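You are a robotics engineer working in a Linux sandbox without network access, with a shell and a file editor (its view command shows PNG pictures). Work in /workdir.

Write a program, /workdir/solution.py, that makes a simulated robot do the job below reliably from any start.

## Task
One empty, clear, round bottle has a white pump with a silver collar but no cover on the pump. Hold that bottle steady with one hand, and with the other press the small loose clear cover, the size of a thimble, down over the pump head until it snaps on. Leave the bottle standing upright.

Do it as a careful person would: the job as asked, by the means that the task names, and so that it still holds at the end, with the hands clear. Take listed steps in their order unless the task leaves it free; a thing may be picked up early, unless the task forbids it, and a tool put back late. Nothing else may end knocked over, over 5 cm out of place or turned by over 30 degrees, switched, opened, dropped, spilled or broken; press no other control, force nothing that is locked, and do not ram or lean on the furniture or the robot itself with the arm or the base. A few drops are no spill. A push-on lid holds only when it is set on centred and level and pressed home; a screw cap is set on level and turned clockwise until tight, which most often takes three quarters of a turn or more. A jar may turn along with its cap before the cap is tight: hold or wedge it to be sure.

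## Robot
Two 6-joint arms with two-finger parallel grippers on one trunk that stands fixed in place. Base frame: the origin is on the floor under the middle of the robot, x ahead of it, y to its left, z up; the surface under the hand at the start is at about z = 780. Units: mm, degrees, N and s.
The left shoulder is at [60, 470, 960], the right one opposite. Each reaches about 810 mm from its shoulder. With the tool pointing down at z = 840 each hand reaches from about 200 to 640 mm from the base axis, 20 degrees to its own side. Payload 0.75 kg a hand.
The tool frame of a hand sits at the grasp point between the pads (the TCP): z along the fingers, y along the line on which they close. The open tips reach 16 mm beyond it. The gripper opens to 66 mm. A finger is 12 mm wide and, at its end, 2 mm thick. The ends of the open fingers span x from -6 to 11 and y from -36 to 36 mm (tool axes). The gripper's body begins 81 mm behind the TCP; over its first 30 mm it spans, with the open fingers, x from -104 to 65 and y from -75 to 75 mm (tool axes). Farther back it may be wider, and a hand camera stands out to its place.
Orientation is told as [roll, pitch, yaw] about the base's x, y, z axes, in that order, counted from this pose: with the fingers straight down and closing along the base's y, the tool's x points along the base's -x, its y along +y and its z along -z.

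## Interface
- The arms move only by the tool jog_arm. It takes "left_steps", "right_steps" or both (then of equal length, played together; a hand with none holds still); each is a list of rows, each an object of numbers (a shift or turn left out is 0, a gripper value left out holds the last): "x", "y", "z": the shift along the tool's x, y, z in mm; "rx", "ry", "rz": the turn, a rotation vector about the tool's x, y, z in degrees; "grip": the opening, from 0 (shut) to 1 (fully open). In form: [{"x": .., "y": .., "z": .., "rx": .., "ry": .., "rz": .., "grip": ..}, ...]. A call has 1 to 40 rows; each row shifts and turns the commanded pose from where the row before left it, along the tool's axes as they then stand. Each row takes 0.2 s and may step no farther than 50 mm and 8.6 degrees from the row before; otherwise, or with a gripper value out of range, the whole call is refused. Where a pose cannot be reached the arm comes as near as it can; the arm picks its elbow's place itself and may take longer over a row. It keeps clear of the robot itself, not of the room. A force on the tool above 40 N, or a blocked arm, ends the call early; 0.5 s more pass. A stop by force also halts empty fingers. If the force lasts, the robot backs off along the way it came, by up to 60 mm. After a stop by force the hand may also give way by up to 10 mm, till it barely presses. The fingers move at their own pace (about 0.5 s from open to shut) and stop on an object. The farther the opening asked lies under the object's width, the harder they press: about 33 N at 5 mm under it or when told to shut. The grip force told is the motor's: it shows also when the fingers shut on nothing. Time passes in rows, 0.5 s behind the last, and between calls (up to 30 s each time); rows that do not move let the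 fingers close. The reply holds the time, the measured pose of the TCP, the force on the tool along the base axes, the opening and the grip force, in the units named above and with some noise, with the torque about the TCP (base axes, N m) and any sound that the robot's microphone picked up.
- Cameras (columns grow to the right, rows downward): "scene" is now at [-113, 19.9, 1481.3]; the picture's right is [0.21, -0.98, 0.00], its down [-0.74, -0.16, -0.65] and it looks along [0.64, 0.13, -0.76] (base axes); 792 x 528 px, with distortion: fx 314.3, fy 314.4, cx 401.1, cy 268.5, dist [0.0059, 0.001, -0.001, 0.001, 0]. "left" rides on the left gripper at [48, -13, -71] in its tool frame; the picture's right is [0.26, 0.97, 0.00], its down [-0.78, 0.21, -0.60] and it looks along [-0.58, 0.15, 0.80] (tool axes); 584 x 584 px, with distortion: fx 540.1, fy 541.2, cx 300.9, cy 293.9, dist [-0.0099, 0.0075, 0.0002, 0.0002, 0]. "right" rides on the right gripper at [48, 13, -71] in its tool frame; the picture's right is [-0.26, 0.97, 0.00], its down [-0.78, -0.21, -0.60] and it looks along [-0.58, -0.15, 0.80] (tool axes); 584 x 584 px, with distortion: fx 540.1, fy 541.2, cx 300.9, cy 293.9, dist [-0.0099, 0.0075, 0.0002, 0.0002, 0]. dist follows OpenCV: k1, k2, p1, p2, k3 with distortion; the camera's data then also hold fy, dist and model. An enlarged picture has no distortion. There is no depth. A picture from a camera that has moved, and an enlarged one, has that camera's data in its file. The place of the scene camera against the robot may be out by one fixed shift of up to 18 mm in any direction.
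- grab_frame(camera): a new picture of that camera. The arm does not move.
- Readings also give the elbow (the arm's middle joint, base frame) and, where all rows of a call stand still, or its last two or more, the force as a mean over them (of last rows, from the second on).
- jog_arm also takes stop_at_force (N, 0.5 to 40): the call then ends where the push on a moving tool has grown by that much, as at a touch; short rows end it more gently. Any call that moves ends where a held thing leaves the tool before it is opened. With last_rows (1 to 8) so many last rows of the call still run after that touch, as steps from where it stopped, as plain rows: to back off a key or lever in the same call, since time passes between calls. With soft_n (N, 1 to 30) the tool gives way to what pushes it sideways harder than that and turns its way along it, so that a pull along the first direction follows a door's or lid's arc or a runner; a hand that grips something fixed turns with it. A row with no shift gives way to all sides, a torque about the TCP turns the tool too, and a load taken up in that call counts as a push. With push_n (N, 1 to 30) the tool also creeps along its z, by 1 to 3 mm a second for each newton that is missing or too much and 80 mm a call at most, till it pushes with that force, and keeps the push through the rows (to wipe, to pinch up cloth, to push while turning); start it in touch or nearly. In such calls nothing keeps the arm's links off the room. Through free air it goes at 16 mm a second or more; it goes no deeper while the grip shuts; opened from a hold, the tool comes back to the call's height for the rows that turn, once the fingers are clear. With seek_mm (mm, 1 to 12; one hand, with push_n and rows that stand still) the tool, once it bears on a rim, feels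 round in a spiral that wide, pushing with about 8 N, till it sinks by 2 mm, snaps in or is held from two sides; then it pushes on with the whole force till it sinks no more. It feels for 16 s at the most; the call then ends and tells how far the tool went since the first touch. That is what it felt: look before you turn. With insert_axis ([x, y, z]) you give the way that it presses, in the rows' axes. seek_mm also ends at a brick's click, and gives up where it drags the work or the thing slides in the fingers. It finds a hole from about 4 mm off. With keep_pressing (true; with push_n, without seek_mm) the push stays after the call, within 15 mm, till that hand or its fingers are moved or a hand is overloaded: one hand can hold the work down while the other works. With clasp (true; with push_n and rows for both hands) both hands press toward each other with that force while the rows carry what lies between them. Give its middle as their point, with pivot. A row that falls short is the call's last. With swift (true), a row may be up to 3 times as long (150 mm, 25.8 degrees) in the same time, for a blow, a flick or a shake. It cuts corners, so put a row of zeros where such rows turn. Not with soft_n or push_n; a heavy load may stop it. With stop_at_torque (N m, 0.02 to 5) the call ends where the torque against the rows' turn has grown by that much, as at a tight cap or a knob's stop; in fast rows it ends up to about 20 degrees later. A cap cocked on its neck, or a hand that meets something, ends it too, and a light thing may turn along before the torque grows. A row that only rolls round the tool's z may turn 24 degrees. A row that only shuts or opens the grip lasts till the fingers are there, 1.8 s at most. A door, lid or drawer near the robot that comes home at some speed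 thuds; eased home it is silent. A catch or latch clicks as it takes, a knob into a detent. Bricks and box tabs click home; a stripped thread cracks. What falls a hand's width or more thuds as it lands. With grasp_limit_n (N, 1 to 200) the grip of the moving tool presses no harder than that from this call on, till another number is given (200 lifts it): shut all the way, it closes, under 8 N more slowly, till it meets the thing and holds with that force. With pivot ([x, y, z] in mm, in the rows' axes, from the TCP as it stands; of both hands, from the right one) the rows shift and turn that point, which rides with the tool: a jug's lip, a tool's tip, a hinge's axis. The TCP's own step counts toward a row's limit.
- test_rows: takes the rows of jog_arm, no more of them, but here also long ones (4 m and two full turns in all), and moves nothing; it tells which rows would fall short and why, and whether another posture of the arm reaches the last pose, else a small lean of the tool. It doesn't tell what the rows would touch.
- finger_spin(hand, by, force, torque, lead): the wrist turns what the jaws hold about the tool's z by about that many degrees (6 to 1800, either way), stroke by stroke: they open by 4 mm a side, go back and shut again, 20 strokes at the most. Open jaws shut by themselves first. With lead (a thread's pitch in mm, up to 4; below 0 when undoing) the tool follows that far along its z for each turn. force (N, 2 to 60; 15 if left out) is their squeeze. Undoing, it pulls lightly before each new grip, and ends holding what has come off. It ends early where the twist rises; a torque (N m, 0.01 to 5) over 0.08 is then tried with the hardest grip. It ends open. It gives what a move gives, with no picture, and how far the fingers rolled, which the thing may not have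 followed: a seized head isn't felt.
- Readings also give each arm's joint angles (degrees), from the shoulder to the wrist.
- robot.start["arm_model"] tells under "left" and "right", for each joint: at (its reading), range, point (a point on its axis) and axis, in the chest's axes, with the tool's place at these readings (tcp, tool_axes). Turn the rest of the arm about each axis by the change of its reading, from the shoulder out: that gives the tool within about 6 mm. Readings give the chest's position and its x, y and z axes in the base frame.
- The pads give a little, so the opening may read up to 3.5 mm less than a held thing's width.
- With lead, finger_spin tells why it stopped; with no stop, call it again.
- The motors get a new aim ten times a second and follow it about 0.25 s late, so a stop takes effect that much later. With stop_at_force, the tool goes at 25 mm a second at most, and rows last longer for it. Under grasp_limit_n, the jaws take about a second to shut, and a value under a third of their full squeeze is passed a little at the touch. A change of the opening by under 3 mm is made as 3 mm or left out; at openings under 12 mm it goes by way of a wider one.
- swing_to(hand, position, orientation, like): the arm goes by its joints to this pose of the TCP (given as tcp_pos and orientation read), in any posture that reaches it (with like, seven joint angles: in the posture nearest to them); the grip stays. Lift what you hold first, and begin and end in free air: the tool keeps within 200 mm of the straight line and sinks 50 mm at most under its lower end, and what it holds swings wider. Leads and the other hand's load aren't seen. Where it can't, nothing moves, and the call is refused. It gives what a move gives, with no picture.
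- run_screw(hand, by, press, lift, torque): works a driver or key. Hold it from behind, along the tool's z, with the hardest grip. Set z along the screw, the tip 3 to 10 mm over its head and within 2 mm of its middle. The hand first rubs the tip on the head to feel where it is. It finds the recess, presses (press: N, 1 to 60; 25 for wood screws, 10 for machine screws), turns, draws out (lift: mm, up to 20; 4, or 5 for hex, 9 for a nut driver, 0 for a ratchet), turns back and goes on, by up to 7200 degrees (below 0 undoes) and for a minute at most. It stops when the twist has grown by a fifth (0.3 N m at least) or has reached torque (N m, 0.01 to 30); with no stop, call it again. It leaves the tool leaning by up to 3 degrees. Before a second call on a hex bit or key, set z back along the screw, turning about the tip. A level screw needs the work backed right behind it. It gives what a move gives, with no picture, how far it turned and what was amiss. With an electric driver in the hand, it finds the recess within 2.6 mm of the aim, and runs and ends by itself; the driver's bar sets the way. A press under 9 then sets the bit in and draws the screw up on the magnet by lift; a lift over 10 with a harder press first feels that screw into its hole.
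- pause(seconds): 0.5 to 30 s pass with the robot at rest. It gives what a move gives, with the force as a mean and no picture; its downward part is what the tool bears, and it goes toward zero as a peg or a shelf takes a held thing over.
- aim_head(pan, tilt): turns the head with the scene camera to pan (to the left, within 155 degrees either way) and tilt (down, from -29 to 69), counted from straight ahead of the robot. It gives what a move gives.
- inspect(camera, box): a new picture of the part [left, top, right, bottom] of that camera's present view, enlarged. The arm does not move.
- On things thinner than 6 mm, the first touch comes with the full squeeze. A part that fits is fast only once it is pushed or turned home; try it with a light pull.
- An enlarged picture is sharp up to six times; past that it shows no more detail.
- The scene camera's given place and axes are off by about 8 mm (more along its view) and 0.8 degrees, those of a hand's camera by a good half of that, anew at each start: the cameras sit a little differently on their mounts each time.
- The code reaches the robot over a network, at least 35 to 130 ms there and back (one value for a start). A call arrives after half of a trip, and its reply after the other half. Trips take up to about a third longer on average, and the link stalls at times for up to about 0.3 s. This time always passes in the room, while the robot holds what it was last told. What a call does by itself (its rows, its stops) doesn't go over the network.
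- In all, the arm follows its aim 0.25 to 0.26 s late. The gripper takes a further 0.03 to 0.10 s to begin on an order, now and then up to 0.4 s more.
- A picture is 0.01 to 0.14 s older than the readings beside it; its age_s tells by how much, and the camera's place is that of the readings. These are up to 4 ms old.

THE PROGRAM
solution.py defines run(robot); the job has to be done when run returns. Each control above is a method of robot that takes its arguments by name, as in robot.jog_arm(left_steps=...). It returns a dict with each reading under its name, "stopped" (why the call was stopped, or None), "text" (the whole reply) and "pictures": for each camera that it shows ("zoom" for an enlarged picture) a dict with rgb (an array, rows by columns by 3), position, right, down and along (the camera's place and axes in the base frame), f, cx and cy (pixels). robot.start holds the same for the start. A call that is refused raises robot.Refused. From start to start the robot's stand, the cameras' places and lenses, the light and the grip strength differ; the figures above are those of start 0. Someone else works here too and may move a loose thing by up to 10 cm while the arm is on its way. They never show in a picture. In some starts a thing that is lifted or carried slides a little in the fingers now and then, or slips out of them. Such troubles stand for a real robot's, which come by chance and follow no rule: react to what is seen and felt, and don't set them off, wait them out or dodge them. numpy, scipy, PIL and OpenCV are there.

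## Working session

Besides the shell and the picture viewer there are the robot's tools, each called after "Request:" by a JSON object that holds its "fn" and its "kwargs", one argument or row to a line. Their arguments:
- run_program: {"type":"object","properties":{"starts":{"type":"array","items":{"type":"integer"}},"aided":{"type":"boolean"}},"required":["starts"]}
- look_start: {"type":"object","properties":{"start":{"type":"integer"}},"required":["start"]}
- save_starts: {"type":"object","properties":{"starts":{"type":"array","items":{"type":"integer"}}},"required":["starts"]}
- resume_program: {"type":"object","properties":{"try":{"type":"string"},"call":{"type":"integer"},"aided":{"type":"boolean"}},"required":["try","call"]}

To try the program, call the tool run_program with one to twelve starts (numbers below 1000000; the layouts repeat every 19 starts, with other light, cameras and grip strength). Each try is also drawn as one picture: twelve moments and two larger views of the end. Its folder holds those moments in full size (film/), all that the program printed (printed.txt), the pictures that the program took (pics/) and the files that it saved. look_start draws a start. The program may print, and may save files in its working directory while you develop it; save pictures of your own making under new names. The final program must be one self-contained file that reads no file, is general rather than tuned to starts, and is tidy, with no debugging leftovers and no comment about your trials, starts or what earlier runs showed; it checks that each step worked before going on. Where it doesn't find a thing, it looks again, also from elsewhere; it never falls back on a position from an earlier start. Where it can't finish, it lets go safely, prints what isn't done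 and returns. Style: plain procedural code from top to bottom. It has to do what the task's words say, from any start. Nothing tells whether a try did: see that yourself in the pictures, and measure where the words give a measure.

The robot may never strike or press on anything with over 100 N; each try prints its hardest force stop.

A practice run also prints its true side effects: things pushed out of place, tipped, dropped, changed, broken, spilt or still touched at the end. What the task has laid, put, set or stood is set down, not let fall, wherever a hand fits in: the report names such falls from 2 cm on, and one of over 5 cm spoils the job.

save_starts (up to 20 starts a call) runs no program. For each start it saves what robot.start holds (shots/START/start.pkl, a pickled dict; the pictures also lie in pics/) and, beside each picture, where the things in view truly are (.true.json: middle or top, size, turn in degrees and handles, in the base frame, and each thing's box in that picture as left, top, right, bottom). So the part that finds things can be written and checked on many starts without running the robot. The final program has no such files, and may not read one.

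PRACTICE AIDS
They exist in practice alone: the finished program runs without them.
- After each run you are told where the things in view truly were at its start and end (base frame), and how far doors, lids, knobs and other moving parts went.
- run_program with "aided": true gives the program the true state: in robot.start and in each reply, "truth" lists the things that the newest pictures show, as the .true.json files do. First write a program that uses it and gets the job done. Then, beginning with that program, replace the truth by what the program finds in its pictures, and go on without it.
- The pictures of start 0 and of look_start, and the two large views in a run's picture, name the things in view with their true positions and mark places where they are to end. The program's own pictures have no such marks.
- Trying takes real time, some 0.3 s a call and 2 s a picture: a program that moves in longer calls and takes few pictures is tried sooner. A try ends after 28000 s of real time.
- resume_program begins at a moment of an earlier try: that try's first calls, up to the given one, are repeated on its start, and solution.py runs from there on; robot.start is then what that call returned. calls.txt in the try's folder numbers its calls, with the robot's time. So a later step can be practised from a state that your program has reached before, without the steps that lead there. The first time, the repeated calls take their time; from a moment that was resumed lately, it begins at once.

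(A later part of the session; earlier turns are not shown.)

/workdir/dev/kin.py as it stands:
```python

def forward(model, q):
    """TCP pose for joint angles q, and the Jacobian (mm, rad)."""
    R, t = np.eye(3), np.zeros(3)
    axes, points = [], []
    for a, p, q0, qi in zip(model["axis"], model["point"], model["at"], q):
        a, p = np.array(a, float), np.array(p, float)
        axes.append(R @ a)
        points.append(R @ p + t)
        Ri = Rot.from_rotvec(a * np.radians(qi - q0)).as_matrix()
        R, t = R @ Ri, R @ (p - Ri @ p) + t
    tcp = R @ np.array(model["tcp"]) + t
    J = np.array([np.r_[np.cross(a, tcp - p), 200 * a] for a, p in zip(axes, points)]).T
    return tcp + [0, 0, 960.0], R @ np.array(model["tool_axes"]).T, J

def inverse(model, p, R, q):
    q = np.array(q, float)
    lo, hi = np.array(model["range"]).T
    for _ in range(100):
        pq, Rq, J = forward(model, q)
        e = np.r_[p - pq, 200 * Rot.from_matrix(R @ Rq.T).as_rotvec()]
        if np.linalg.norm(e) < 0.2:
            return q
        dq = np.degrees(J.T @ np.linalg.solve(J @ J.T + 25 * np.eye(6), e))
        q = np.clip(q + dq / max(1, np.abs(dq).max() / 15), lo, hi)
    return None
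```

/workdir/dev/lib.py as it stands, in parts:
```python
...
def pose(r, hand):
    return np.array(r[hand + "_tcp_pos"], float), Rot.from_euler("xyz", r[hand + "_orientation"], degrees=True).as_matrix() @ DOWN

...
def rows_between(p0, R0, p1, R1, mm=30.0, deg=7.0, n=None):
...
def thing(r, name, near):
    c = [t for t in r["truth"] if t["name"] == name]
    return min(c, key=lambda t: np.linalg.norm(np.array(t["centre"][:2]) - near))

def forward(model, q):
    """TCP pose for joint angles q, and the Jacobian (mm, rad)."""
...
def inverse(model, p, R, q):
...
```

```bash
cd /workdir && python3 - <<'EOF'
import sys; sys.path.insert(0,'dev')
from lib import *
M,log,pics,mount=pickle.load(open('runs/006_start0/log.pkl','rb'))
pc,Rc=log[38][2]
open('dev/cmd82.py','w').write("CMD=(np.array(%r),np.array(%r))\n"%(pc.tolist(),Rc.tolist()))
EOF
cat > dev/exp.py <<'EOF'

STIFF = np.array([5.4, 5.4, 1e9, 7.5, 30, 30, 30])
def info(S, tag, cam="right", pic=True):
    r = S["now"]
    g = S["robot"].grab_frame(camera=cam) if pic else r
    out = ""
    if pic:
        try:
            c = thing(g, "overcap", np.array([550, -70])); b = thing(g, "treatment pump", np.array([550, -70]))
            out = "| cap %s %s pump %s %s" % (c["centre"], c["tilt"], b["centre"], b["tilt"])
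        except ValueError:
            out = "| none"
    extra = [l for l in r["text"].split("\n") if not l.startswith(("left", "right", "chest", "head", "t:"))]
    print(tag, r["right_tcp_pos"], r["right_orientation"], "F", r["right_force"], "gap", r["right_finger_gap"], r["right_grasp_force"], "L", r["left_tcp_pos"][:2], out, r["stopped"] or "", extra or "")

def move(S, p, R, mm=30.0, n=None, **k):
    rows = rows_between(*S["cmd"], np.array(p, float), R, mm=mm, n=n)
    S["cmd"] = (np.array(p, float), R)
    S["now"] = S["robot"].jog_arm(right_steps=rows, **k)
    return S["now"]

def jq(S, P):
    return inverse(S["model"], *P, S["now"]["right_joint angles"])

def load(S, F, n=3, **k):
    q = jq(S, pose(S["now"], "right"))
    J = forward(S["model"], q)[2]
    dq = (J[:3].T @ np.array(F, float) / 1000) / STIFF
    return move(S, *forward(S["model"], jq(S, S["cmd"]) + dq)[:2], n=n, **k)
EOF
cat > dev/e6.py <<'EOF'

def run(robot):
    S = {"robot": robot, "now": robot.start, "model": robot.start["arm_model"]["right"], "cmd": CMD}
    p, R = CMD
    move(S, p + [0, 0, -17], R, mm=3); info(S, "down")
    pm, Rm = pose(S["now"], "right")
    S["now"] = robot.jog_arm(right_steps=[{"grip": 0.55}, {}, {}]); info(S, "open")
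    goal = pm + Rm @ [-10, 0.7, -21.1]
    move(S, goal + [0, 0, 25], Rm, mm=10); info(S, "up")
    S["now"] = robot.jog_arm(right_steps=[{"grip": 0.0}]); info(S, "shut")
    for k in range(3):
        pm2 = pose(S["now"], "right")[0]
        move(S, S["cmd"][0] + np.r_[(goal - pm2)[:2], -7], Rm, mm=3); info(S, "approach %s" % (goal - pose(S["now"], "right")[0]).round(1))
    for k in range(14):
        load(S, [0, 0, -3]); info(S, "load %d" % (3 * k + 3), pic=k % 2 == 1)
        if S["now"]["stopped"]: break
    load(S, [0, 0, 3 * k + 3], n=5); info(S, "unload")
    move(S, goal + [-10, -10, 25], Rm, mm=10); info(S, "up")
EOF
cat dev/base.py dev/kin.py dev/cmd82.py dev/exp.py dev/e6.py > solution.py
```

```text
(no output)
```

Request:
{"fn": "resume_program", "kwargs": {
  "try": "006_start0",
  "call": 82,
  "aided": true
}}

```text
start 0: the program ran to its end; ended at 97 s after 39 calls; force stops 0; side effects: bottle clear is still touched; picture: runs/008_start0/film.png
truly, at the start (base frame, mm): round bottle middle [550.0, -70.0, 843.0], turned -90.0 degrees; treatment pump middle [550.0, -70.0, 853.0], turned -90.0 degrees; clear round bottle pump head middle [550.0, -70.0, 925.0], slid to -0.0 (shut 0.0, open 5.0); overcap middle [390.0, -100.0, 794.0], turned -90.0 degrees; round bottle middle [567.0, 111.0, 799.0], turned 2.0 degrees; round bottle middle [605.0, 111.0, 799.0], turned 2.0 degrees
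truly, at the end (base frame, mm): round bottle middle [552.0, -69.0, 843.0], turned -89.0 degrees; treatment pump middle [552.0, -69.0, 853.0], turned -89.0 degrees; overcap middle [552.0, -70.0, 924.0], turned -63.0 degrees; clear round bottle pump head middle [552.0, -70.0, 925.0], slid to -0.0 (shut 0.0, open 5.0); round bottle middle [567.0, 111.0, 799.0], turned 2.0 degrees; round bottle middle [605.0, 111.0, 799.0], turned 2.0 degrees; round bottle middle [643.0, 112.0, 799.0], turned 1.0 degrees; round bottle middle [680.0, 114.0, 799.0], turned -179.0 degrees; drip tray middle [625.0, -395.0, 791.0], turned -90.0 degrees; lotion sample bottle middle [677.0, -447.0, 846.0], turned -90.0 degrees
truly, parts that move: clear round bottle pump head slides from 0 (shut) to 5 (open) mm: -0 at the start, -0 to -0 on the way, -0 at the end; clear lotion sample bottle pump head slides from 0 (shut) to 5 (open) mm: -0 at the start, -0 to -0 on the way, -0 at the end
 0  
approach [-0.2 -0.3  2.3] [552.5, -65.9, 963.6] [1.8, -36.7, 41.0] F [16.9, 13.8, 3.4] gap 0.0 9.5 L [555.3, -70.3] | cap [553.0, -69.0, 925.0] 0 pump [552.0, -69.0, 853.0] 0  
approach [0.4 0.  7. ] [551.9, -66.2, 958.9] [1.8, -36.9, 40.9] F [16.2, 11.9, 3.6] gap 0.0 9.4 L [555.3, -70.3] | cap [553.0, -69.0, 925.0] 0 pump [552.0, -69.0, 853.0] 0  
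load 3 [552.0, -65.5, 957.7] [2.1, -37.2, 40.7] F [9.5, 7.7, 2.0] gap 0.0 10.0 L [555.3, -70.3]   
load 6 [551.9, -65.6, 957.4] [2.0, -37.4, 41.2] F [16.5, 13.0, 6.9] gap 0.0 10.1 L [555.3, -70.3] | cap [553.0, -68.0, 925.0] 1 pump [552.0, -69.0, 853.0] 0  
load 9 [551.3, -65.8, 957.6] [2.1, -37.1, 41.2] F [9.1, 7.2, 6.3] gap 0.0 10.1 L [555.2, -70.3]   
load 12 [551.1, -66.1, 957.6] [2.0, -37.0, 41.2] F [0.3, -1.0, 2.9] gap 0.0 9.2 L [555.2, -70.4] | cap [552.0, -69.0, 925.0] 0 pump [552.0, -69.0, 853.0] 0  
load 15 [551.2, -65.8, 957.4] [2.3, -37.1, 41.0] F [-1.0, 0.3, 5.8] gap 0.0 9.7 L [555.2, -70.3]   
load 18 [551.5, -65.7, 957.2] [2.3, -37.3, 40.9] F [12.8, 10.6, 13.3] gap 0.0 9.9 L [555.2, -70.3] | cap [552.0, -69.0, 924.0] 1 pump [552.0, -69.0, 853.0] 0  
load 21 [551.4, -65.7, 957.1] [2.4, -37.2, 40.9] F [9.6, 6.9, 15.1] gap 0.0 9.4 L [555.2, -70.3]   
load 24 [551.1, -65.7, 956.9] [2.1, -37.2, 41.0] F [3.9, 3.4, 13.8] gap 0.0 10.0 L [555.2, -70.3] | cap [552.0, -69.0, 924.0] 1 pump [552.0, -69.0, 853.0] 0  
load 27 [550.9, -65.5, 956.7] [2.2, -37.2, 40.9] F [5.3, 4.6, 15.5] gap 0.0 9.8 L [555.2, -70.4]   
load 30 [551.2, -66.2, 956.3] [2.0, -37.1, 41.0] F [-9.5, -8.7, 12.3] gap 0.0 9.3 L [554.7, -70.4] | cap [552.0, -69.0, 923.0] 0 pump [552.0, -69.0, 853.0] 0  ['heard: snap']
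load 33 [551.6, -66.1, 956.2] [2.0, -37.2, 41.0] F [12.1, 8.2, 22.6] gap 0.0 9.3 L [554.8, -70.2]   
load 36 [551.6, -66.0, 956.0] [2.1, -37.3, 40.8] F [16.5, 12.3, 26.3] gap 0.0 9.1 L [554.9, -70.2] | cap [552.0, -69.0, 923.0] 0 pump [552.0, -69.0, 853.0] 0  
load 39 [551.5, -66.0, 956.0] [2.2, -37.3, 40.7] F [7.6, 4.1, 24.7] gap 0.0 10.1 L [554.9, -70.2]   
load 42 [551.6, -66.0, 955.9] [2.4, -37.4, 40.6] F [4.3, 2.1, 26.2] gap 0.0 9.8 L [554.9, -70.2] | cap [552.0, -69.0, 923.0] 0 pump [552.0, -69.0, 853.0] 0  
unload [550.5, -67.3, 957.1] [2.1, -36.8, 40.8] F [-6.3, -5.7, -6.7] gap 0.0 10.0 L [554.5, -70.7] | cap [552.0, -70.0, 924.0] 0 pump [552.0, -70.0, 853.0] 0  
up [543.0, -72.4, 974.1] [2.1, -36.7, 41.0] F [19.8, 15.3, -0.3] gap 0.0 9.4 L [554.5, -70.6] | cap [552.0, -70.0, 924.0] 0 pump [552.0, -69.0, 853.0] 0
```

```bash
cd /workdir && cat runs/008_start0/printed.txt; ls runs/008_start0/pics | tail -32 | grep png
```

```text
down [556.2, -62.8, 943.1] [1.8, -38.2, 41.1] F [-0.6, 0.0, 9.0] gap 20.8 13.1 L [555.6, -70.0] | cap [555.0, -67.0, 932.0] 4 pump [552.0, -69.0, 853.0] 1  
open [556.5, -62.6, 944.2] [2.1, -38.4, 41.0] F [8.8, 7.0, 3.5] gap 36.8 0.3 L [555.4, -70.1] | cap [553.0, -69.0, 925.0] 0 pump [553.0, -69.0, 853.0] 0  
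up [551.2, -66.6, 964.5] [2.3, -35.4, 41.2] F [-0.5, -0.3, -9.5] gap 36.8 0.1 L [555.3, -70.2] | cap [553.0, -69.0, 925.0] 0 pump [552.0, -69.0, 853.0] 0  
shut [552.8, -67.0, 969.7] [1.9, -36.1, 41.0] F [4.8, 2.8, -4.3] gap 0.0 9.8 L [555.3, -70.3] | cap [553.0, -69.0, 925.0] 0 pump [552.0, -69.0, 853.0] 0  
approach [-0.  -0.5 -2.1] [552.3, -65.7, 968.0] [1.8, -36.5, 41.1] F [18.6, 14.5, 3.0] gap 0.0 9.5 L [555.3, -70.3] | cap [553.0, -69.0, 925.0] 0 pump [552.0, -69.0, 853.0] 0  
approach [-0.2 -0.3  2.3] [552.5, -65.9, 963.6] [1.8, -36.7, 41.0] F [16.9, 13.8, 3.4] gap 0.0 9.5 L [555.3, -70.3] | cap [553.0, -69.0, 925.0] 0 pump [552.0, -69.0, 853.0] 0  
approach [0.4 0.  7. ] [551.9, -66.2, 958.9] [1.8, -36.9, 40.9] F [16.2, 11.9, 3.6] gap 0.0 9.4 L [555.3, -70.3] | cap [553.0, -69.0, 925.0] 0 pump [552.0, -69.0, 853.0] 0  
load 3 [552.0, -65.5, 957.7] [2.1, -37.2, 40.7] F [9.5, 7.7, 2.0] gap 0.0 10.0 L [555.3, -70.3]   
load 6 [551.9, -65.6, 957.4] [2.0, -37.4, 41.2] F [16.5, 13.0, 6.9] gap 0.0 10.1 L [555.3, -70.3] | cap [553.0, -68.0, 925.0] 1 pump [552.0, -69.0, 853.0] 0  
load 9 [551.3, -65.8, 957.6] [2.1, -37.1, 41.2] F [9.1, 7.2, 6.3] gap 0.0 10.1 L [555.2, -70.3]   
load 12 [551.1, -66.1, 957.6] [2.0, -37.0, 41.2] F [0.3, -1.0, 2.9] gap 0.0 9.2 L [555.2, -70.4] | cap [552.0, -69.0, 925.0] 0 pump [552.0, -69.0, 853.0] 0  
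load 15 [551.2, -65.8, 957.4] [2.3, -37.1, 41.0] F [-1.0, 0.3, 5.8] gap 0.0 9.7 L [555.2, -70.3]   
load 18 [551.5, -65.7, 957.2] [2.3, -37.3, 40.9] F [12.8, 10.6, 13.3] gap 0.0 9.9 L [555.2, -70.3] | cap [552.0, -69.0, 924.0] 1 pump [552.0, -69.0, 853.0] 0  
load 21 [551.4, -65.7, 957.1] [2.4, -37.2, 40.9] F [9.6, 6.9, 15.1] gap 0.0 9.4 L [555.2, -70.3]   
load 24 [551.1, -65.7, 956.9] [2.1, -37.2, 41.0] F [3.9, 3.4, 13.8] gap 0.0 10.0 L [555.2, -70.3] | cap [552.0, -69.0, 924.0] 1 pump [552.0, -69.0, 853.0] 0  
load 27 [550.9, -65.5, 956.7] [2.2, -37.2, 40.9] F [5.3, 4.6, 15.5] gap 0.0 9.8 L [555.2, -70.4]   
load 30 [551.2, -66.2, 956.3] [2.0, -37.1, 41.0] F [-9.5, -8.7, 12.3] gap 0.0 9.3 L [554.7, -70.4] | cap [552.0, -69.0, 923.0] 0 pump [552.0, -69.0, 853.0] 0  ['heard: snap']
load 33 [551.6, -66.1, 956.2] [2.0, -37.2, 41.0] F [12.1, 8.2, 22.6] gap 0.0 9.3 L [554.8, -70.2]   
load 36 [551.6, -66.0, 956.0] [2.1, -37.3, 40.8] F [16.5, 12.3, 26.3] gap 0.0 9.1 L [554.9, -70.2] | cap [552.0, -69.0, 923.0] 0 pump [552.0, -69.0, 853.0] 0  
load 39 [551.5, -66.0, 956.0] [2.2, -37.3, 40.7] F [7.6, 4.1, 24.7] gap 0.0 10.1 L [554.9, -70.2]   
load 42 [551.6, -66.0, 955.9] [2.4, -37.4, 40.6] F [4.3, 2.1, 26.2] gap 0.0 9.8 L [554.9, -70.2] | cap [552.0, -69.0, 923.0] 0 pump [552.0, -69.0, 853.0] 0  
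unload [550.5, -67.3, 957.1] [2.1, -36.8, 40.8] F [-6.3, -5.7, -6.7] gap 0.0 10.0 L [554.5, -70.7] | cap [552.0, -70.0, 924.0] 0 pump [552.0, -70.0, 853.0] 0  
up [543.0, -72.4, 974.1] [2.1, -36.7, 41.0] F [19.8, 15.3, -0.3] gap 0.0 9.4 L [554.5, -70.6] | cap [552.0, -70.0, 924.0] 0 pump [552.0, -69.0, 853.0] 0  
096_right.png
099_right.png
101_right.png
104_right.png
106_right.png
108_right.png
110_right.png
114_right.png
117_right.png
121_right.png
124_right.png
128_right.png
131_right.png
135_right.png
137_right.png
139_right.png
```

```bash
cd /workdir && cat > dev/e7.py <<'EOF'

def run(robot):
    np.set_printoptions(precision=2, suppress=True, linewidth=200, floatmode="fixed")
    S = {"robot": robot, "now": robot.start, "model": robot.start["arm_model"]["right"], "cmd": CMD}
    p, R = CMD
    move(S, p + [0, 0, 60], R, mm=10)
    move(S, p + [0, 0, 40], R, mm=10)
    idx = [0, 1, 3, 4, 5, 6]
    q0 = jq(S, pose(S["now"], "right"))
    def rep(tag):
        q = jq(S, pose(S["now"], "right"))
        print("%-10s t %.1f" % (tag, S["now"]["t"]), "q", (q - q0)[idx], "lag", (jq(S, S["cmd"]) - q)[idx], "F", S["now"]["right_force"], S["now"]["right_joint angles"])
    rep("arrive")
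    for k in range(6):
        S["now"] = robot.jog_arm(right_steps=[{}]); rep("still")
    S["now"] = robot.pause(seconds=3); rep("pause3")
    qc = jq(S, S["cmd"])
    for j, step, n in ((0, 0.1, 6), (3, 0.2, 7), (5, 0.2, 6), (1, 0.3, 8)):
        for sign in (1, -1):
            for k in range(n):
                qc[j] += sign * step
                move(S, *forward(S["model"], qc)[:2]); rep("j%d %+.1f" % (j, sign * step))
            S["now"] = robot.pause(seconds=2); rep("pause2")
EOF
sed -i 's/if np.linalg.norm(e) < 0.2:/if np.linalg.norm(e) < 0.02:/' dev/kin.py
cat dev/base.py dev/kin.py dev/cmd82.py dev/exp.py dev/e7.py > solution.py
```

```text
(no output)
```

Request:
{"fn": "resume_program", "kwargs": {
  "try": "006_start0",
  "call": 82
}}

```text
start 0: the program ran to its end; ended at 141 s after 71 calls; force stops 0; side effects: bottle clear is still touched; pump clear overcap is still touched; picture: runs/009_start0/film.png
truly, at the start (base frame, mm): round bottle middle [550.0, -70.0, 843.0], turned -90.0 degrees; treatment pump middle [550.0, -70.0, 853.0], turned -90.0 degrees; clear round bottle pump head middle [550.0, -70.0, 925.0], slid to -0.0 (shut 0.0, open 5.0); overcap middle [390.0, -100.0, 794.0], turned -90.0 degrees; round bottle middle [567.0, 111.0, 799.0], turned 2.0 degrees; round bottle middle [605.0, 111.0, 799.0], turned 2.0 degrees
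truly, at the end (base frame, mm): round bottle middle [552.0, -69.0, 843.0], turned -89.0 degrees; treatment pump middle [552.0, -69.0, 853.0], turned -89.0 degrees; overcap middle [552.0, -67.0, 954.0], turned -61.0 degrees; clear round bottle pump head middle [552.0, -69.0, 925.0], slid to -0.0 (shut 0.0, open 5.0); round bottle middle [567.0, 111.0, 799.0], turned 2.0 degrees; round bottle middle [605.0, 111.0, 799.0], turned 2.0 degrees; round bottle middle [643.0, 112.0, 799.0], turned 1.0 degrees; round bottle middle [680.0, 114.0, 799.0], turned -179.0 degrees; drip tray middle [625.0, -395.0, 791.0], turned -90.0 degrees; lotion sample bottle middle [677.0, -447.0, 846.0], turned -90.0 degrees
truly, parts that move: clear round bottle pump head slides from 0 (shut) to 5 (open) mm: -0 at the start, -0 to -0 on the way, -0 at the end; clear lotion sample bottle pump head slides from 0 (shut) to 5 (open) mm: -0 at the start, -0 to -0 on the way, -0 at the end
F [-2.7, -2.1, 2.7] [38.3, 35.8, 0.0, 59.7, 5.0, 48.8, -5.5]
j1 +0.3    t 125.4 q [ 0.03  0.10  0.60  0.45 -0.55 -0.63] lag [-0.01  0.38  0.09 -0.47 -0.24  0.25] F [-12.9, -10.0, -0.9] [38.3, 36.1, 0.0, 59.7, 5.0, 48.7, -5.5]
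j1 +0.3    t 126.3 q [ 0.02  0.40  0.60  0.46 -0.66 -0.67] lag [ 0.01  0.37  0.09 -0.48 -0.14  0.28] F [-10.8, -7.8, -0.9] [38.3, 36.4, 0.0, 59.7, 5.0, 48.7, -5.5]
j1 +0.3    t 127.1 q [ 0.03  0.73  0.45  0.43 -0.54 -0.63] lag [-0.01  0.35  0.23 -0.44 -0.26  0.24] F [-9.1, -6.8, 1.3] [38.3, 36.7, 0.0, 59.7, 5.0, 48.7, -5.5]
j1 +0.3    t 128.0 q [ 0.02  0.74  0.62  0.45 -0.72 -0.66] lag [ 0.00  0.64  0.06 -0.46 -0.07  0.28] F [1.7, 0.5, 5.3] [38.3, 36.8, 0.0, 59.6, 5.0, 48.7, -5.5]
j1 +0.3    t 128.8 q [ 0.08  1.20  0.50  0.06 -0.68 -0.45] lag [-0.05  0.48  0.17 -0.08 -0.11  0.07] F [-7.0, -5.7, 1.1] [38.3, 37.2, 0.0, 59.7, 4.8, 48.6, -5.5]
pause2     t 131.4 q [ 0.02  1.25  0.55  0.18 -0.68 -0.66] lag [ 0.01  0.42  0.12 -0.19 -0.12  0.28] F [-6.0, -4.4, 1.8] [38.3, 37.2, 0.0, 59.7, 4.7, 48.6, -5.5]
j1 -0.3    t 132.3 q [ 0.02  1.28  0.56  0.15 -0.51 -0.64] lag [ 0.00  0.10  0.11 -0.16 -0.28  0.25] F [-15.3, -12.2, -3.6] [38.3, 37.3, 0.0, 59.7, 4.7, 48.9, -5.5]
j1 -0.3    t 133.1 q [ 0.02  1.31  0.49  0.15 -0.47 -0.63] lag [ 0.00 -0.24  0.19 -0.16 -0.32  0.24] F [-9.3, -8.2, -3.4] [38.3, 37.3, 0.0, 59.6, 4.7, 48.9, -5.5]
j1 -0.3    t 133.9 q [ 0.01  1.25  0.62  0.54 -0.52 -0.74] lag [ 0.01 -0.47  0.05 -0.56 -0.27  0.35] F [-3.4, -2.2, -0.9] [38.3, 37.3, 0.0, 59.6, 5.1, 48.9, -5.5]
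j1 -0.3    t 134.8 q [ 0.00  1.23  0.64  0.55 -0.52 -0.75] lag [ 0.02 -0.76  0.04 -0.56 -0.27  0.36] F [-1.4, -0.5, -1.1] [38.3, 37.3, 0.0, 59.6, 5.1, 48.9, -5.5]
j1 -0.3    t 135.7 q [ 0.01  1.24  0.60  0.29 -0.50 -0.73] lag [ 0.01 -1.06  0.08 -0.30 -0.29  0.35] F [4.2, 3.4, -0.6] [38.3, 37.3, 0.0, 59.6, 4.9, 48.9, -5.5]
j1 -0.3    t 136.5 q [ 0.01  1.23  0.57  0.29 -0.47 -0.73] lag [ 0.01 -1.36  0.10 -0.30 -0.32  0.35] F [4.7, 4.6, -1.7] [38.3, 37.2, 0.0, 59.6, 4.9, 48.9, -5.5]
j1 -0.3    t 137.4 q [ 0.00  1.22  0.40  0.27 -0.18 -0.71] lag [ 0.02 -1.65  0.28 -0.28 -0.61  0.33] F [-6.0, -4.7, -8.0] [38.3, 37.2, 0.0, 59.5, 4.9, 49.1, -5.5]
j1 -0.3    t 138.2 q [-0.01  1.21  0.36  0.43 -0.32 -0.84] lag [ 0.04 -1.94  0.32 -0.45 -0.47  0.45] F [16.2, 13.3, 0.2] [38.3, 37.2, 0.0, 59.5, 5.0, 49.0, -5.6]
pause2     t 140.8 q [-0.01  1.07  0.50  0.44 -0.41 -0.85] lag [ 0.04 -1.79  0.18 -0.46 -0.38  0.46] F [14.3, 11.5, -0.3] [38.3, 37.1, 0.0, 59.5, 5.0, 48.9, -5.6]
```

```bash
cd /workdir && cut -c1-130 runs/009_start0/printed.txt
```

```text
arrive     t 65.0 q [0.00 0.00 0.00 0.00 0.00 0.00] lag [ 0.03 -0.72  0.68 -0.02 -0.79 -0.38] F [12.1, 10.5, 4.3] [38.3, 36.0, 0.0
still      t 65.9 q [ 0.01 -0.01  0.10  0.00 -0.09 -0.00] lag [ 0.02 -0.71  0.58 -0.02 -0.71 -0.38] F [12.0, 9.5, 4.6] [38.3, 36.0
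still      t 66.7 q [ 0.01 -0.03  0.15 -0.00 -0.12  0.01] lag [ 0.01 -0.69  0.53 -0.01 -0.67 -0.39] F [12.0, 7.2, 5.0] [38.3, 36.0
still      t 67.5 q [ 0.01 -0.02  0.18  0.00 -0.15  0.00] lag [ 0.01 -0.70  0.50 -0.02 -0.64 -0.39] F [8.9, 7.5, 3.8] [38.3, 35.9,
still      t 68.5 q [ 0.02 -0.04  0.22 -0.00 -0.18  0.01] lag [ 0.01 -0.68  0.45 -0.01 -0.61 -0.39] F [9.6, 6.8, 3.8] [38.3, 35.9,
still      t 69.3 q [ 0.03 -0.06  0.27 -0.01 -0.22  0.01] lag [-0.00 -0.66  0.40 -0.01 -0.57 -0.40] F [7.9, 6.6, 2.9] [38.3, 35.9,
still      t 70.2 q [ 0.03 -0.06  0.29 -0.00 -0.24  0.01] lag [-0.00 -0.67  0.39 -0.01 -0.56 -0.40] F [7.6, 5.8, 3.0] [38.3, 35.9,
pause3     t 73.8 q [ 0.04 -0.09  0.39 -0.01 -0.30  0.02] lag [-0.02 -0.63  0.29 -0.01 -0.49 -0.41] F [5.2, 5.0, 1.6] [38.3, 35.9,
j0 +0.1    t 74.6 q [ 0.04  0.03  0.16  0.29 -0.16 -0.49] lag [ 0.08 -0.75  0.52 -0.30 -0.63  0.10] F [8.2, 6.6, 3.4] [38.3, 35.9,
j0 +0.1    t 75.5 q [ 0.05  0.01  0.20  0.28 -0.18 -0.48] lag [ 0.18 -0.73  0.48 -0.30 -0.62  0.10] F [4.8, 3.4, 1.6] [38.4, 35.9,
j0 +0.1    t 76.3 q [ 0.19 -0.16  0.55  0.28 -0.46 -0.46] lag [ 0.13 -0.56  0.12 -0.29 -0.33  0.07] F [6.7, 3.1, 2.4] [38.5, 35.9,
j0 +0.1    t 77.2 q [ 0.21 -0.17  0.56  0.26 -0.47 -0.44] lag [ 0.22 -0.56  0.12 -0.28 -0.32  0.05] F [5.4, 3.4, 2.8] [38.5, 35.9,
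j0 +0.1    t 78.0 q [ 0.36 -0.12  0.46  0.30 -0.41 -0.50] lag [ 0.17 -0.60  0.22 -0.31 -0.38  0.11] F [8.4, 6.7, 2.5] [38.6, 35.9,
j0 +0.1    t 78.9 q [ 0.36 -0.13  0.52  0.39 -0.55 -0.64] lag [ 0.26 -0.59  0.16 -0.41 -0.24  0.26] F [13.3, 9.6, 4.7] [38.7, 35.9
pause2     t 81.5 q [ 0.39 -0.17  0.66  0.37 -0.65 -0.62] lag [ 0.23 -0.56  0.02 -0.39 -0.14  0.23] F [10.1, 7.4, 4.0] [38.7, 35.9
j0 -0.1    t 82.3 q [ 0.39 -0.12  0.55  0.44 -0.59 -0.74] lag [ 0.13 -0.61  0.13 -0.46 -0.20  0.35] F [12.2, 10.2, 4.9] [38.7, 35.
j0 -0.1    t 83.2 q [ 0.40 -0.14  0.58  0.44 -0.60 -0.73] lag [ 0.02 -0.59  0.09 -0.46 -0.19  0.34] F [1.9, 1.3, 0.1] [38.7, 35.9,
j0 -0.1    t 84.0 q [ 0.36 -0.12  0.56  0.63 -0.57 -1.05] lag [-0.03 -0.60  0.11 -0.64 -0.22  0.67] F [2.1, 2.0, 0.2] [38.7, 35.9,
j0 -0.1    t 84.9 q [ 0.36 -0.16  0.64 -0.05 -0.67 -0.44] lag [-0.13 -0.56  0.04  0.04 -0.12  0.05] F [-3.1, -3.2, -2.9] [38.7, 35
j0 -0.1    t 85.7 q [ 0.35 -0.18  0.65 -0.05 -0.66 -0.45] lag [-0.22 -0.54  0.02  0.03 -0.13  0.07] F [-7.0, -3.9, -3.5] [38.6, 35
j0 -0.1    t 86.5 q [ 0.13 -0.15  0.60  0.15 -0.63 -0.51] lag [-0.11 -0.58  0.08 -0.17 -0.16  0.13] F [0.8, 1.3, -0.5] [38.4, 35.8
pause2     t 89.1 q [ 0.11 -0.18  0.64  0.17 -0.63 -0.54] lag [-0.09 -0.54  0.04 -0.18 -0.16  0.15] F [0.6, 1.5, -1.2] [38.4, 35.8
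j3 +0.2    t 90.0 q [ 0.11 -0.18  0.64  0.17 -0.63 -0.54] lag [-0.09 -0.55  0.24 -0.18 -0.16  0.15] F [9.4, 7.8, 4.5] [38.4, 35.8,
j3 +0.2    t 90.9 q [ 0.11 -0.21  0.73  0.17 -0.69 -0.55] lag [-0.09 -0.51  0.35 -0.19 -0.10  0.16] F [2.6, 4.1, 0.5] [38.4, 35.8,
j3 +0.2    t 91.7 q [ 0.11 -0.11  0.81  0.14 -0.48 -0.53] lag [-0.08 -0.62  0.47 -0.15 -0.31  0.14] F [11.1, 8.7, 3.6] [38.4, 35.8
j3 +0.2    t 92.6 q [ 0.05 -0.18  1.23  0.33 -0.71 -0.71] lag [-0.03 -0.55  0.25 -0.34 -0.08  0.33] F [8.8, 7.9, 3.5] [38.4, 35.8,
j3 +0.2    t 93.4 q [ 0.09 -0.16  1.62  0.19 -0.64 -0.51] lag [-0.07 -0.56  0.05 -0.20 -0.16  0.13] F [13.0, 10.7, 4.4] [38.4, 35.
j3 +0.2    t 94.2 q [ 0.08 -0.18  1.84  0.23 -0.42 -0.63] lag [-0.06 -0.54  0.04 -0.25 -0.37  0.25] F [-12.4, -8.5, -5.2] [38.4, 3
j3 +0.2    t 95.1 q [ 0.08 -0.14  1.71  0.22 -0.24 -0.62] lag [-0.05 -0.59  0.36 -0.24 -0.55  0.24] F [-1.6, -1.3, -0.7] [38.4, 35
pause2     t 97.7 q [ 0.09 -0.19  1.81  0.15 -0.39 -0.49] lag [-0.06 -0.53  0.27 -0.17 -0.40  0.10] F [-1.2, -0.6, 0.0] [38.4, 35.
j3 -0.2    t 98.5 q [ 0.08 -0.18  1.76  0.16 -0.36 -0.50] lag [-0.06 -0.55  0.12 -0.17 -0.43  0.11] F [-8.7, -6.4, -4.5] [38.4, 35
j3 -0.2    t 99.4 q [ 0.08 -0.18  1.75  0.15 -0.34 -0.49] lag [-0.06 -0.54 -0.07 -0.17 -0.45  0.11] F [-0.1, 0.5, -0.6] [38.4, 35.
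j3 -0.2    t 100.2 q [ 0.08 -0.13  1.28  0.15 -0.12 -0.48] lag [-0.05 -0.59  0.20 -0.17 -0.67  0.09] F [-13.5, -11.0, -5.2] [38.4,
j3 -0.2    t 101.2 q [ 0.03 -0.14  0.91  0.27 -0.03 -0.66] lag [-0.01 -0.59  0.37 -0.29 -0.76  0.28] F [-11.4, -8.3, -4.4] [38.4, 
j3 -0.2    t 102.0 q [ 0.05 -0.13  0.87  0.18 -0.01 -0.51] lag [-0.02 -0.60  0.21 -0.20 -0.78  0.12] F [-7.1, -5.6, -1.9] [38.4, 3
j3 -0.2    t 102.9 q [ 0.03 -0.12  0.44  0.28  0.12 -0.65] lag [-0.00 -0.60  0.44 -0.30 -0.91  0.27] F [-0.7, 0.0, 0.3] [38.3, 35.
j3 -0.2    t 103.7 q [ 0.02 -0.17  0.54  0.30 -0.03 -0.68] lag [ 0.01 -0.55  0.13 -0.32 -0.76  0.30] F [-5.4, -3.3, -2.5] [38.3, 3
pause2     t 106.4 q [ 0.03 -0.14  0.44  0.21  0.03 -0.53] lag [-0.00 -0.58  0.24 -0.23 -0.82  0.15] F [0.2, 1.8, 0.0] [38.3, 35.8
j5 +0.2    t 107.2 q [ 0.03 -0.15  0.43  0.21  0.05 -0.53] lag [-0.00 -0.58  0.25 -0.23 -0.64  0.14] F [-0.1, 0.3, -0.6] [38.3, 35
j5 +0.2    t 108.0 q [ 0.02 -0.20  0.50  0.24 -0.17 -0.56] lag [ 0.00 -0.52  0.18 -0.26 -0.22  0.18] F [10.7, 7.6, 3.8] [38.3, 35.
j5 +0.2    t 108.9 q [ 0.03 -0.20  0.52  0.20  0.11 -0.52] lag [-0.01 -0.52  0.16 -0.22 -0.30  0.13] F [-2.6, -2.0, -3.5] [38.3, 3
j5 +0.2    t 109.7 q [ 0.04 -0.18  0.49  0.19  0.12 -0.51] lag [-0.01 -0.54  0.19 -0.21 -0.12  0.12] F [4.2, 1.8, -0.4] [38.3, 35.
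j5 +0.2    t 110.6 q [ 0.04 -0.15  0.41  0.17  0.36 -0.48] lag [-0.01 -0.58  0.27 -0.18 -0.16  0.10] F [0.6, -0.1, -1.3] [38.3, 35
j5 +0.2    t 111.4 q [ 0.04 -0.17  0.46  0.17  0.33 -0.48] lag [-0.02 -0.56  0.22 -0.18  0.07  0.09] F [7.4, 6.4, 2.7] [38.3, 35.8
pause2     t 114.0 q [ 0.00 -0.15  0.50  0.32  0.40 -0.61] lag [ 0.02 -0.57  0.18 -0.33  0.01  0.22] F [5.6, 4.6, 1.2] [38.3, 35.8
j5 -0.2    t 114.9 q [ 0.01 -0.17  0.55  0.32  0.36 -0.60] lag [ 0.02 -0.55  0.13 -0.33 -0.16  0.22] F [5.4, 4.8, 1.4] [38.3, 35.8
j5 -0.2    t 115.8 q [ 0.01 -0.20  0.62  0.32  0.32 -0.61] lag [ 0.02 -0.52  0.06 -0.34 -0.31  0.22] F [-7.4, -6.6, -3.9] [38.3, 3
j5 -0.2    t 116.6 q [ 0.01 -0.20  0.62  0.33  0.22 -0.62] lag [ 0.01 -0.52  0.05 -0.35 -0.41  0.23] F [0.9, 0.4, 0.1] [38.3, 35.8
j5 -0.2    t 117.4 q [ 0.01 -0.21  0.61  0.33  0.24 -0.61] lag [ 0.01 -0.52  0.07 -0.35 -0.63  0.23] F [-4.6, -1.9, -1.8] [38.3, 3
j5 -0.2    t 118.4 q [ 0.00 -0.18  0.52  0.11  0.09 -0.65] lag [ 0.02 -0.54  0.16 -0.13 -0.68  0.26] F [-2.4, -3.6, 0.2] [38.3, 35
j5 -0.2    t 119.2 q [-0.00 -0.20  0.55  0.14 -0.12 -0.68] lag [ 0.03 -0.53  0.13 -0.16 -0.67  0.29] F [-8.5, -6.9, -3.6] [38.3, 3
pause2     t 121.9 q [ 0.02 -0.20  0.42  0.13 -0.09 -0.64] lag [ 0.00 -0.52  0.25 -0.14 -0.70  0.26] F [2.4, 1.0, 1.8] [38.3, 35.8
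j1 +0.3    t 122.9 q [-0.00 -0.22  0.67  0.14 -0.72 -0.62] lag [ 0.03 -0.20  0.01 -0.15 -0.07  0.23] F [-2.2, -2.0, -0.2] [38.3, 3
j1 +0.3    t 123.8 q [ 0.04 -0.19  0.65  0.33 -0.64 -0.54] lag [-0.02  0.06  0.02 -0.35 -0.16  0.16] F [-13.3, -10.6, -3.7] [38.3,
j1 +0.3    t 124.6 q [ 0.02 -0.18  0.67  0.48 -0.64 -0.66] lag [ 0.00  0.36  0.02 -0.50 -0.15  0.27] F [-2.7, -2.1, 2.7] [38.3, 35
j1 +0.3    t 125.4 q [ 0.03  0.10  0.60  0.45 -0.55 -0.63] lag [-0.01  0.38  0.09 -0.47 -0.24  0.25] F [-12.9, -10.0, -0.9] [38.3,
j1 +0.3    t 126.3 q [ 0.02  0.40  0.60  0.46 -0.66 -0.67] lag [ 0.01  0.37  0.09 -0.48 -0.14  0.28] F [-10.8, -7.8, -0.9] [38.3, 
j1 +0.3    t 127.1 q [ 0.03  0.73  0.45  0.43 -0.54 -0.63] lag [-0.01  0.35  0.23 -0.44 -0.26  0.24] F [-9.1, -6.8, 1.3] [38.3, 36
j1 +0.3    t 128.0 q [ 0.02  0.74  0.62  0.45 -0.72 -0.66] lag [ 0.00  0.64  0.06 -0.46 -0.07  0.28] F [1.7, 0.5, 5.3] [38.3, 36.8
j1 +0.3    t 128.8 q [ 0.08  1.20  0.50  0.06 -0.68 -0.45] lag [-0.05  0.48  0.17 -0.08 -0.11  0.07] F [-7.0, -5.7, 1.1] [38.3, 37
pause2     t 131.4 q [ 0.02  1.25  0.55  0.18 -0.68 -0.66] lag [ 0.01  0.42  0.12 -0.19 -0.12  0.28] F [-6.0, -4.4, 1.8] [38.3, 37
j1 -0.3    t 132.3 q [ 0.02  1.28  0.56  0.15 -0.51 -0.64] lag [ 0.00  0.10  0.11 -0.16 -0.28  0.25] F [-15.3, -12.2, -3.6] [38.3,
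j1 -0.3    t 133.1 q [ 0.02  1.31  0.49  0.15 -0.47 -0.63] lag [ 0.00 -0.24  0.19 -0.16 -0.32  0.24] F [-9.3, -8.2, -3.4] [38.3, 3
j1 -0.3    t 133.9 q [ 0.01  1.25  0.62  0.54 -0.52 -0.74] lag [ 0.01 -0.47  0.05 -0.56 -0.27  0.35] F [-3.4, -2.2, -0.9] [38.3, 3
j1 -0.3    t 134.8 q [ 0.00  1.23  0.64  0.55 -0.52 -0.75] lag [ 0.02 -0.76  0.04 -0.56 -0.27  0.36] F [-1.4, -0.5, -1.1] [38.3, 3
j1 -0.3    t 135.7 q [ 0.01  1.24  0.60  0.29 -0.50 -0.73] lag [ 0.01 -1.06  0.08 -0.30 -0.29  0.35] F [4.2, 3.4, -0.6] [38.3, 37.
j1 -0.3    t 136.5 q [ 0.01  1.23  0.57  0.29 -0.47 -0.73] lag [ 0.01 -1.36  0.10 -0.30 -0.32  0.35] F [4.7, 4.6, -1.7] [38.3, 37.
j1 -0.3    t 137.4 q [ 0.00  1.22  0.40  0.27 -0.18 -0.71] lag [ 0.02 -1.65  0.28 -0.28 -0.61  0.33] F [-6.0, -4.7, -8.0] [38.3, 3
j1 -0.3    t 138.2 q [-0.01  1.21  0.36  0.43 -0.32 -0.84] lag [ 0.04 -1.94  0.32 -0.45 -0.47  0.45] F [16.2, 13.3, 0.2] [38.3, 37
pause2     t 140.8 q [-0.01  1.07  0.50  0.44 -0.41 -0.85] lag [ 0.04 -1.79  0.18 -0.46 -0.38  0.46] F [14.3, 11.5, -0.3] [38.3, 3
```

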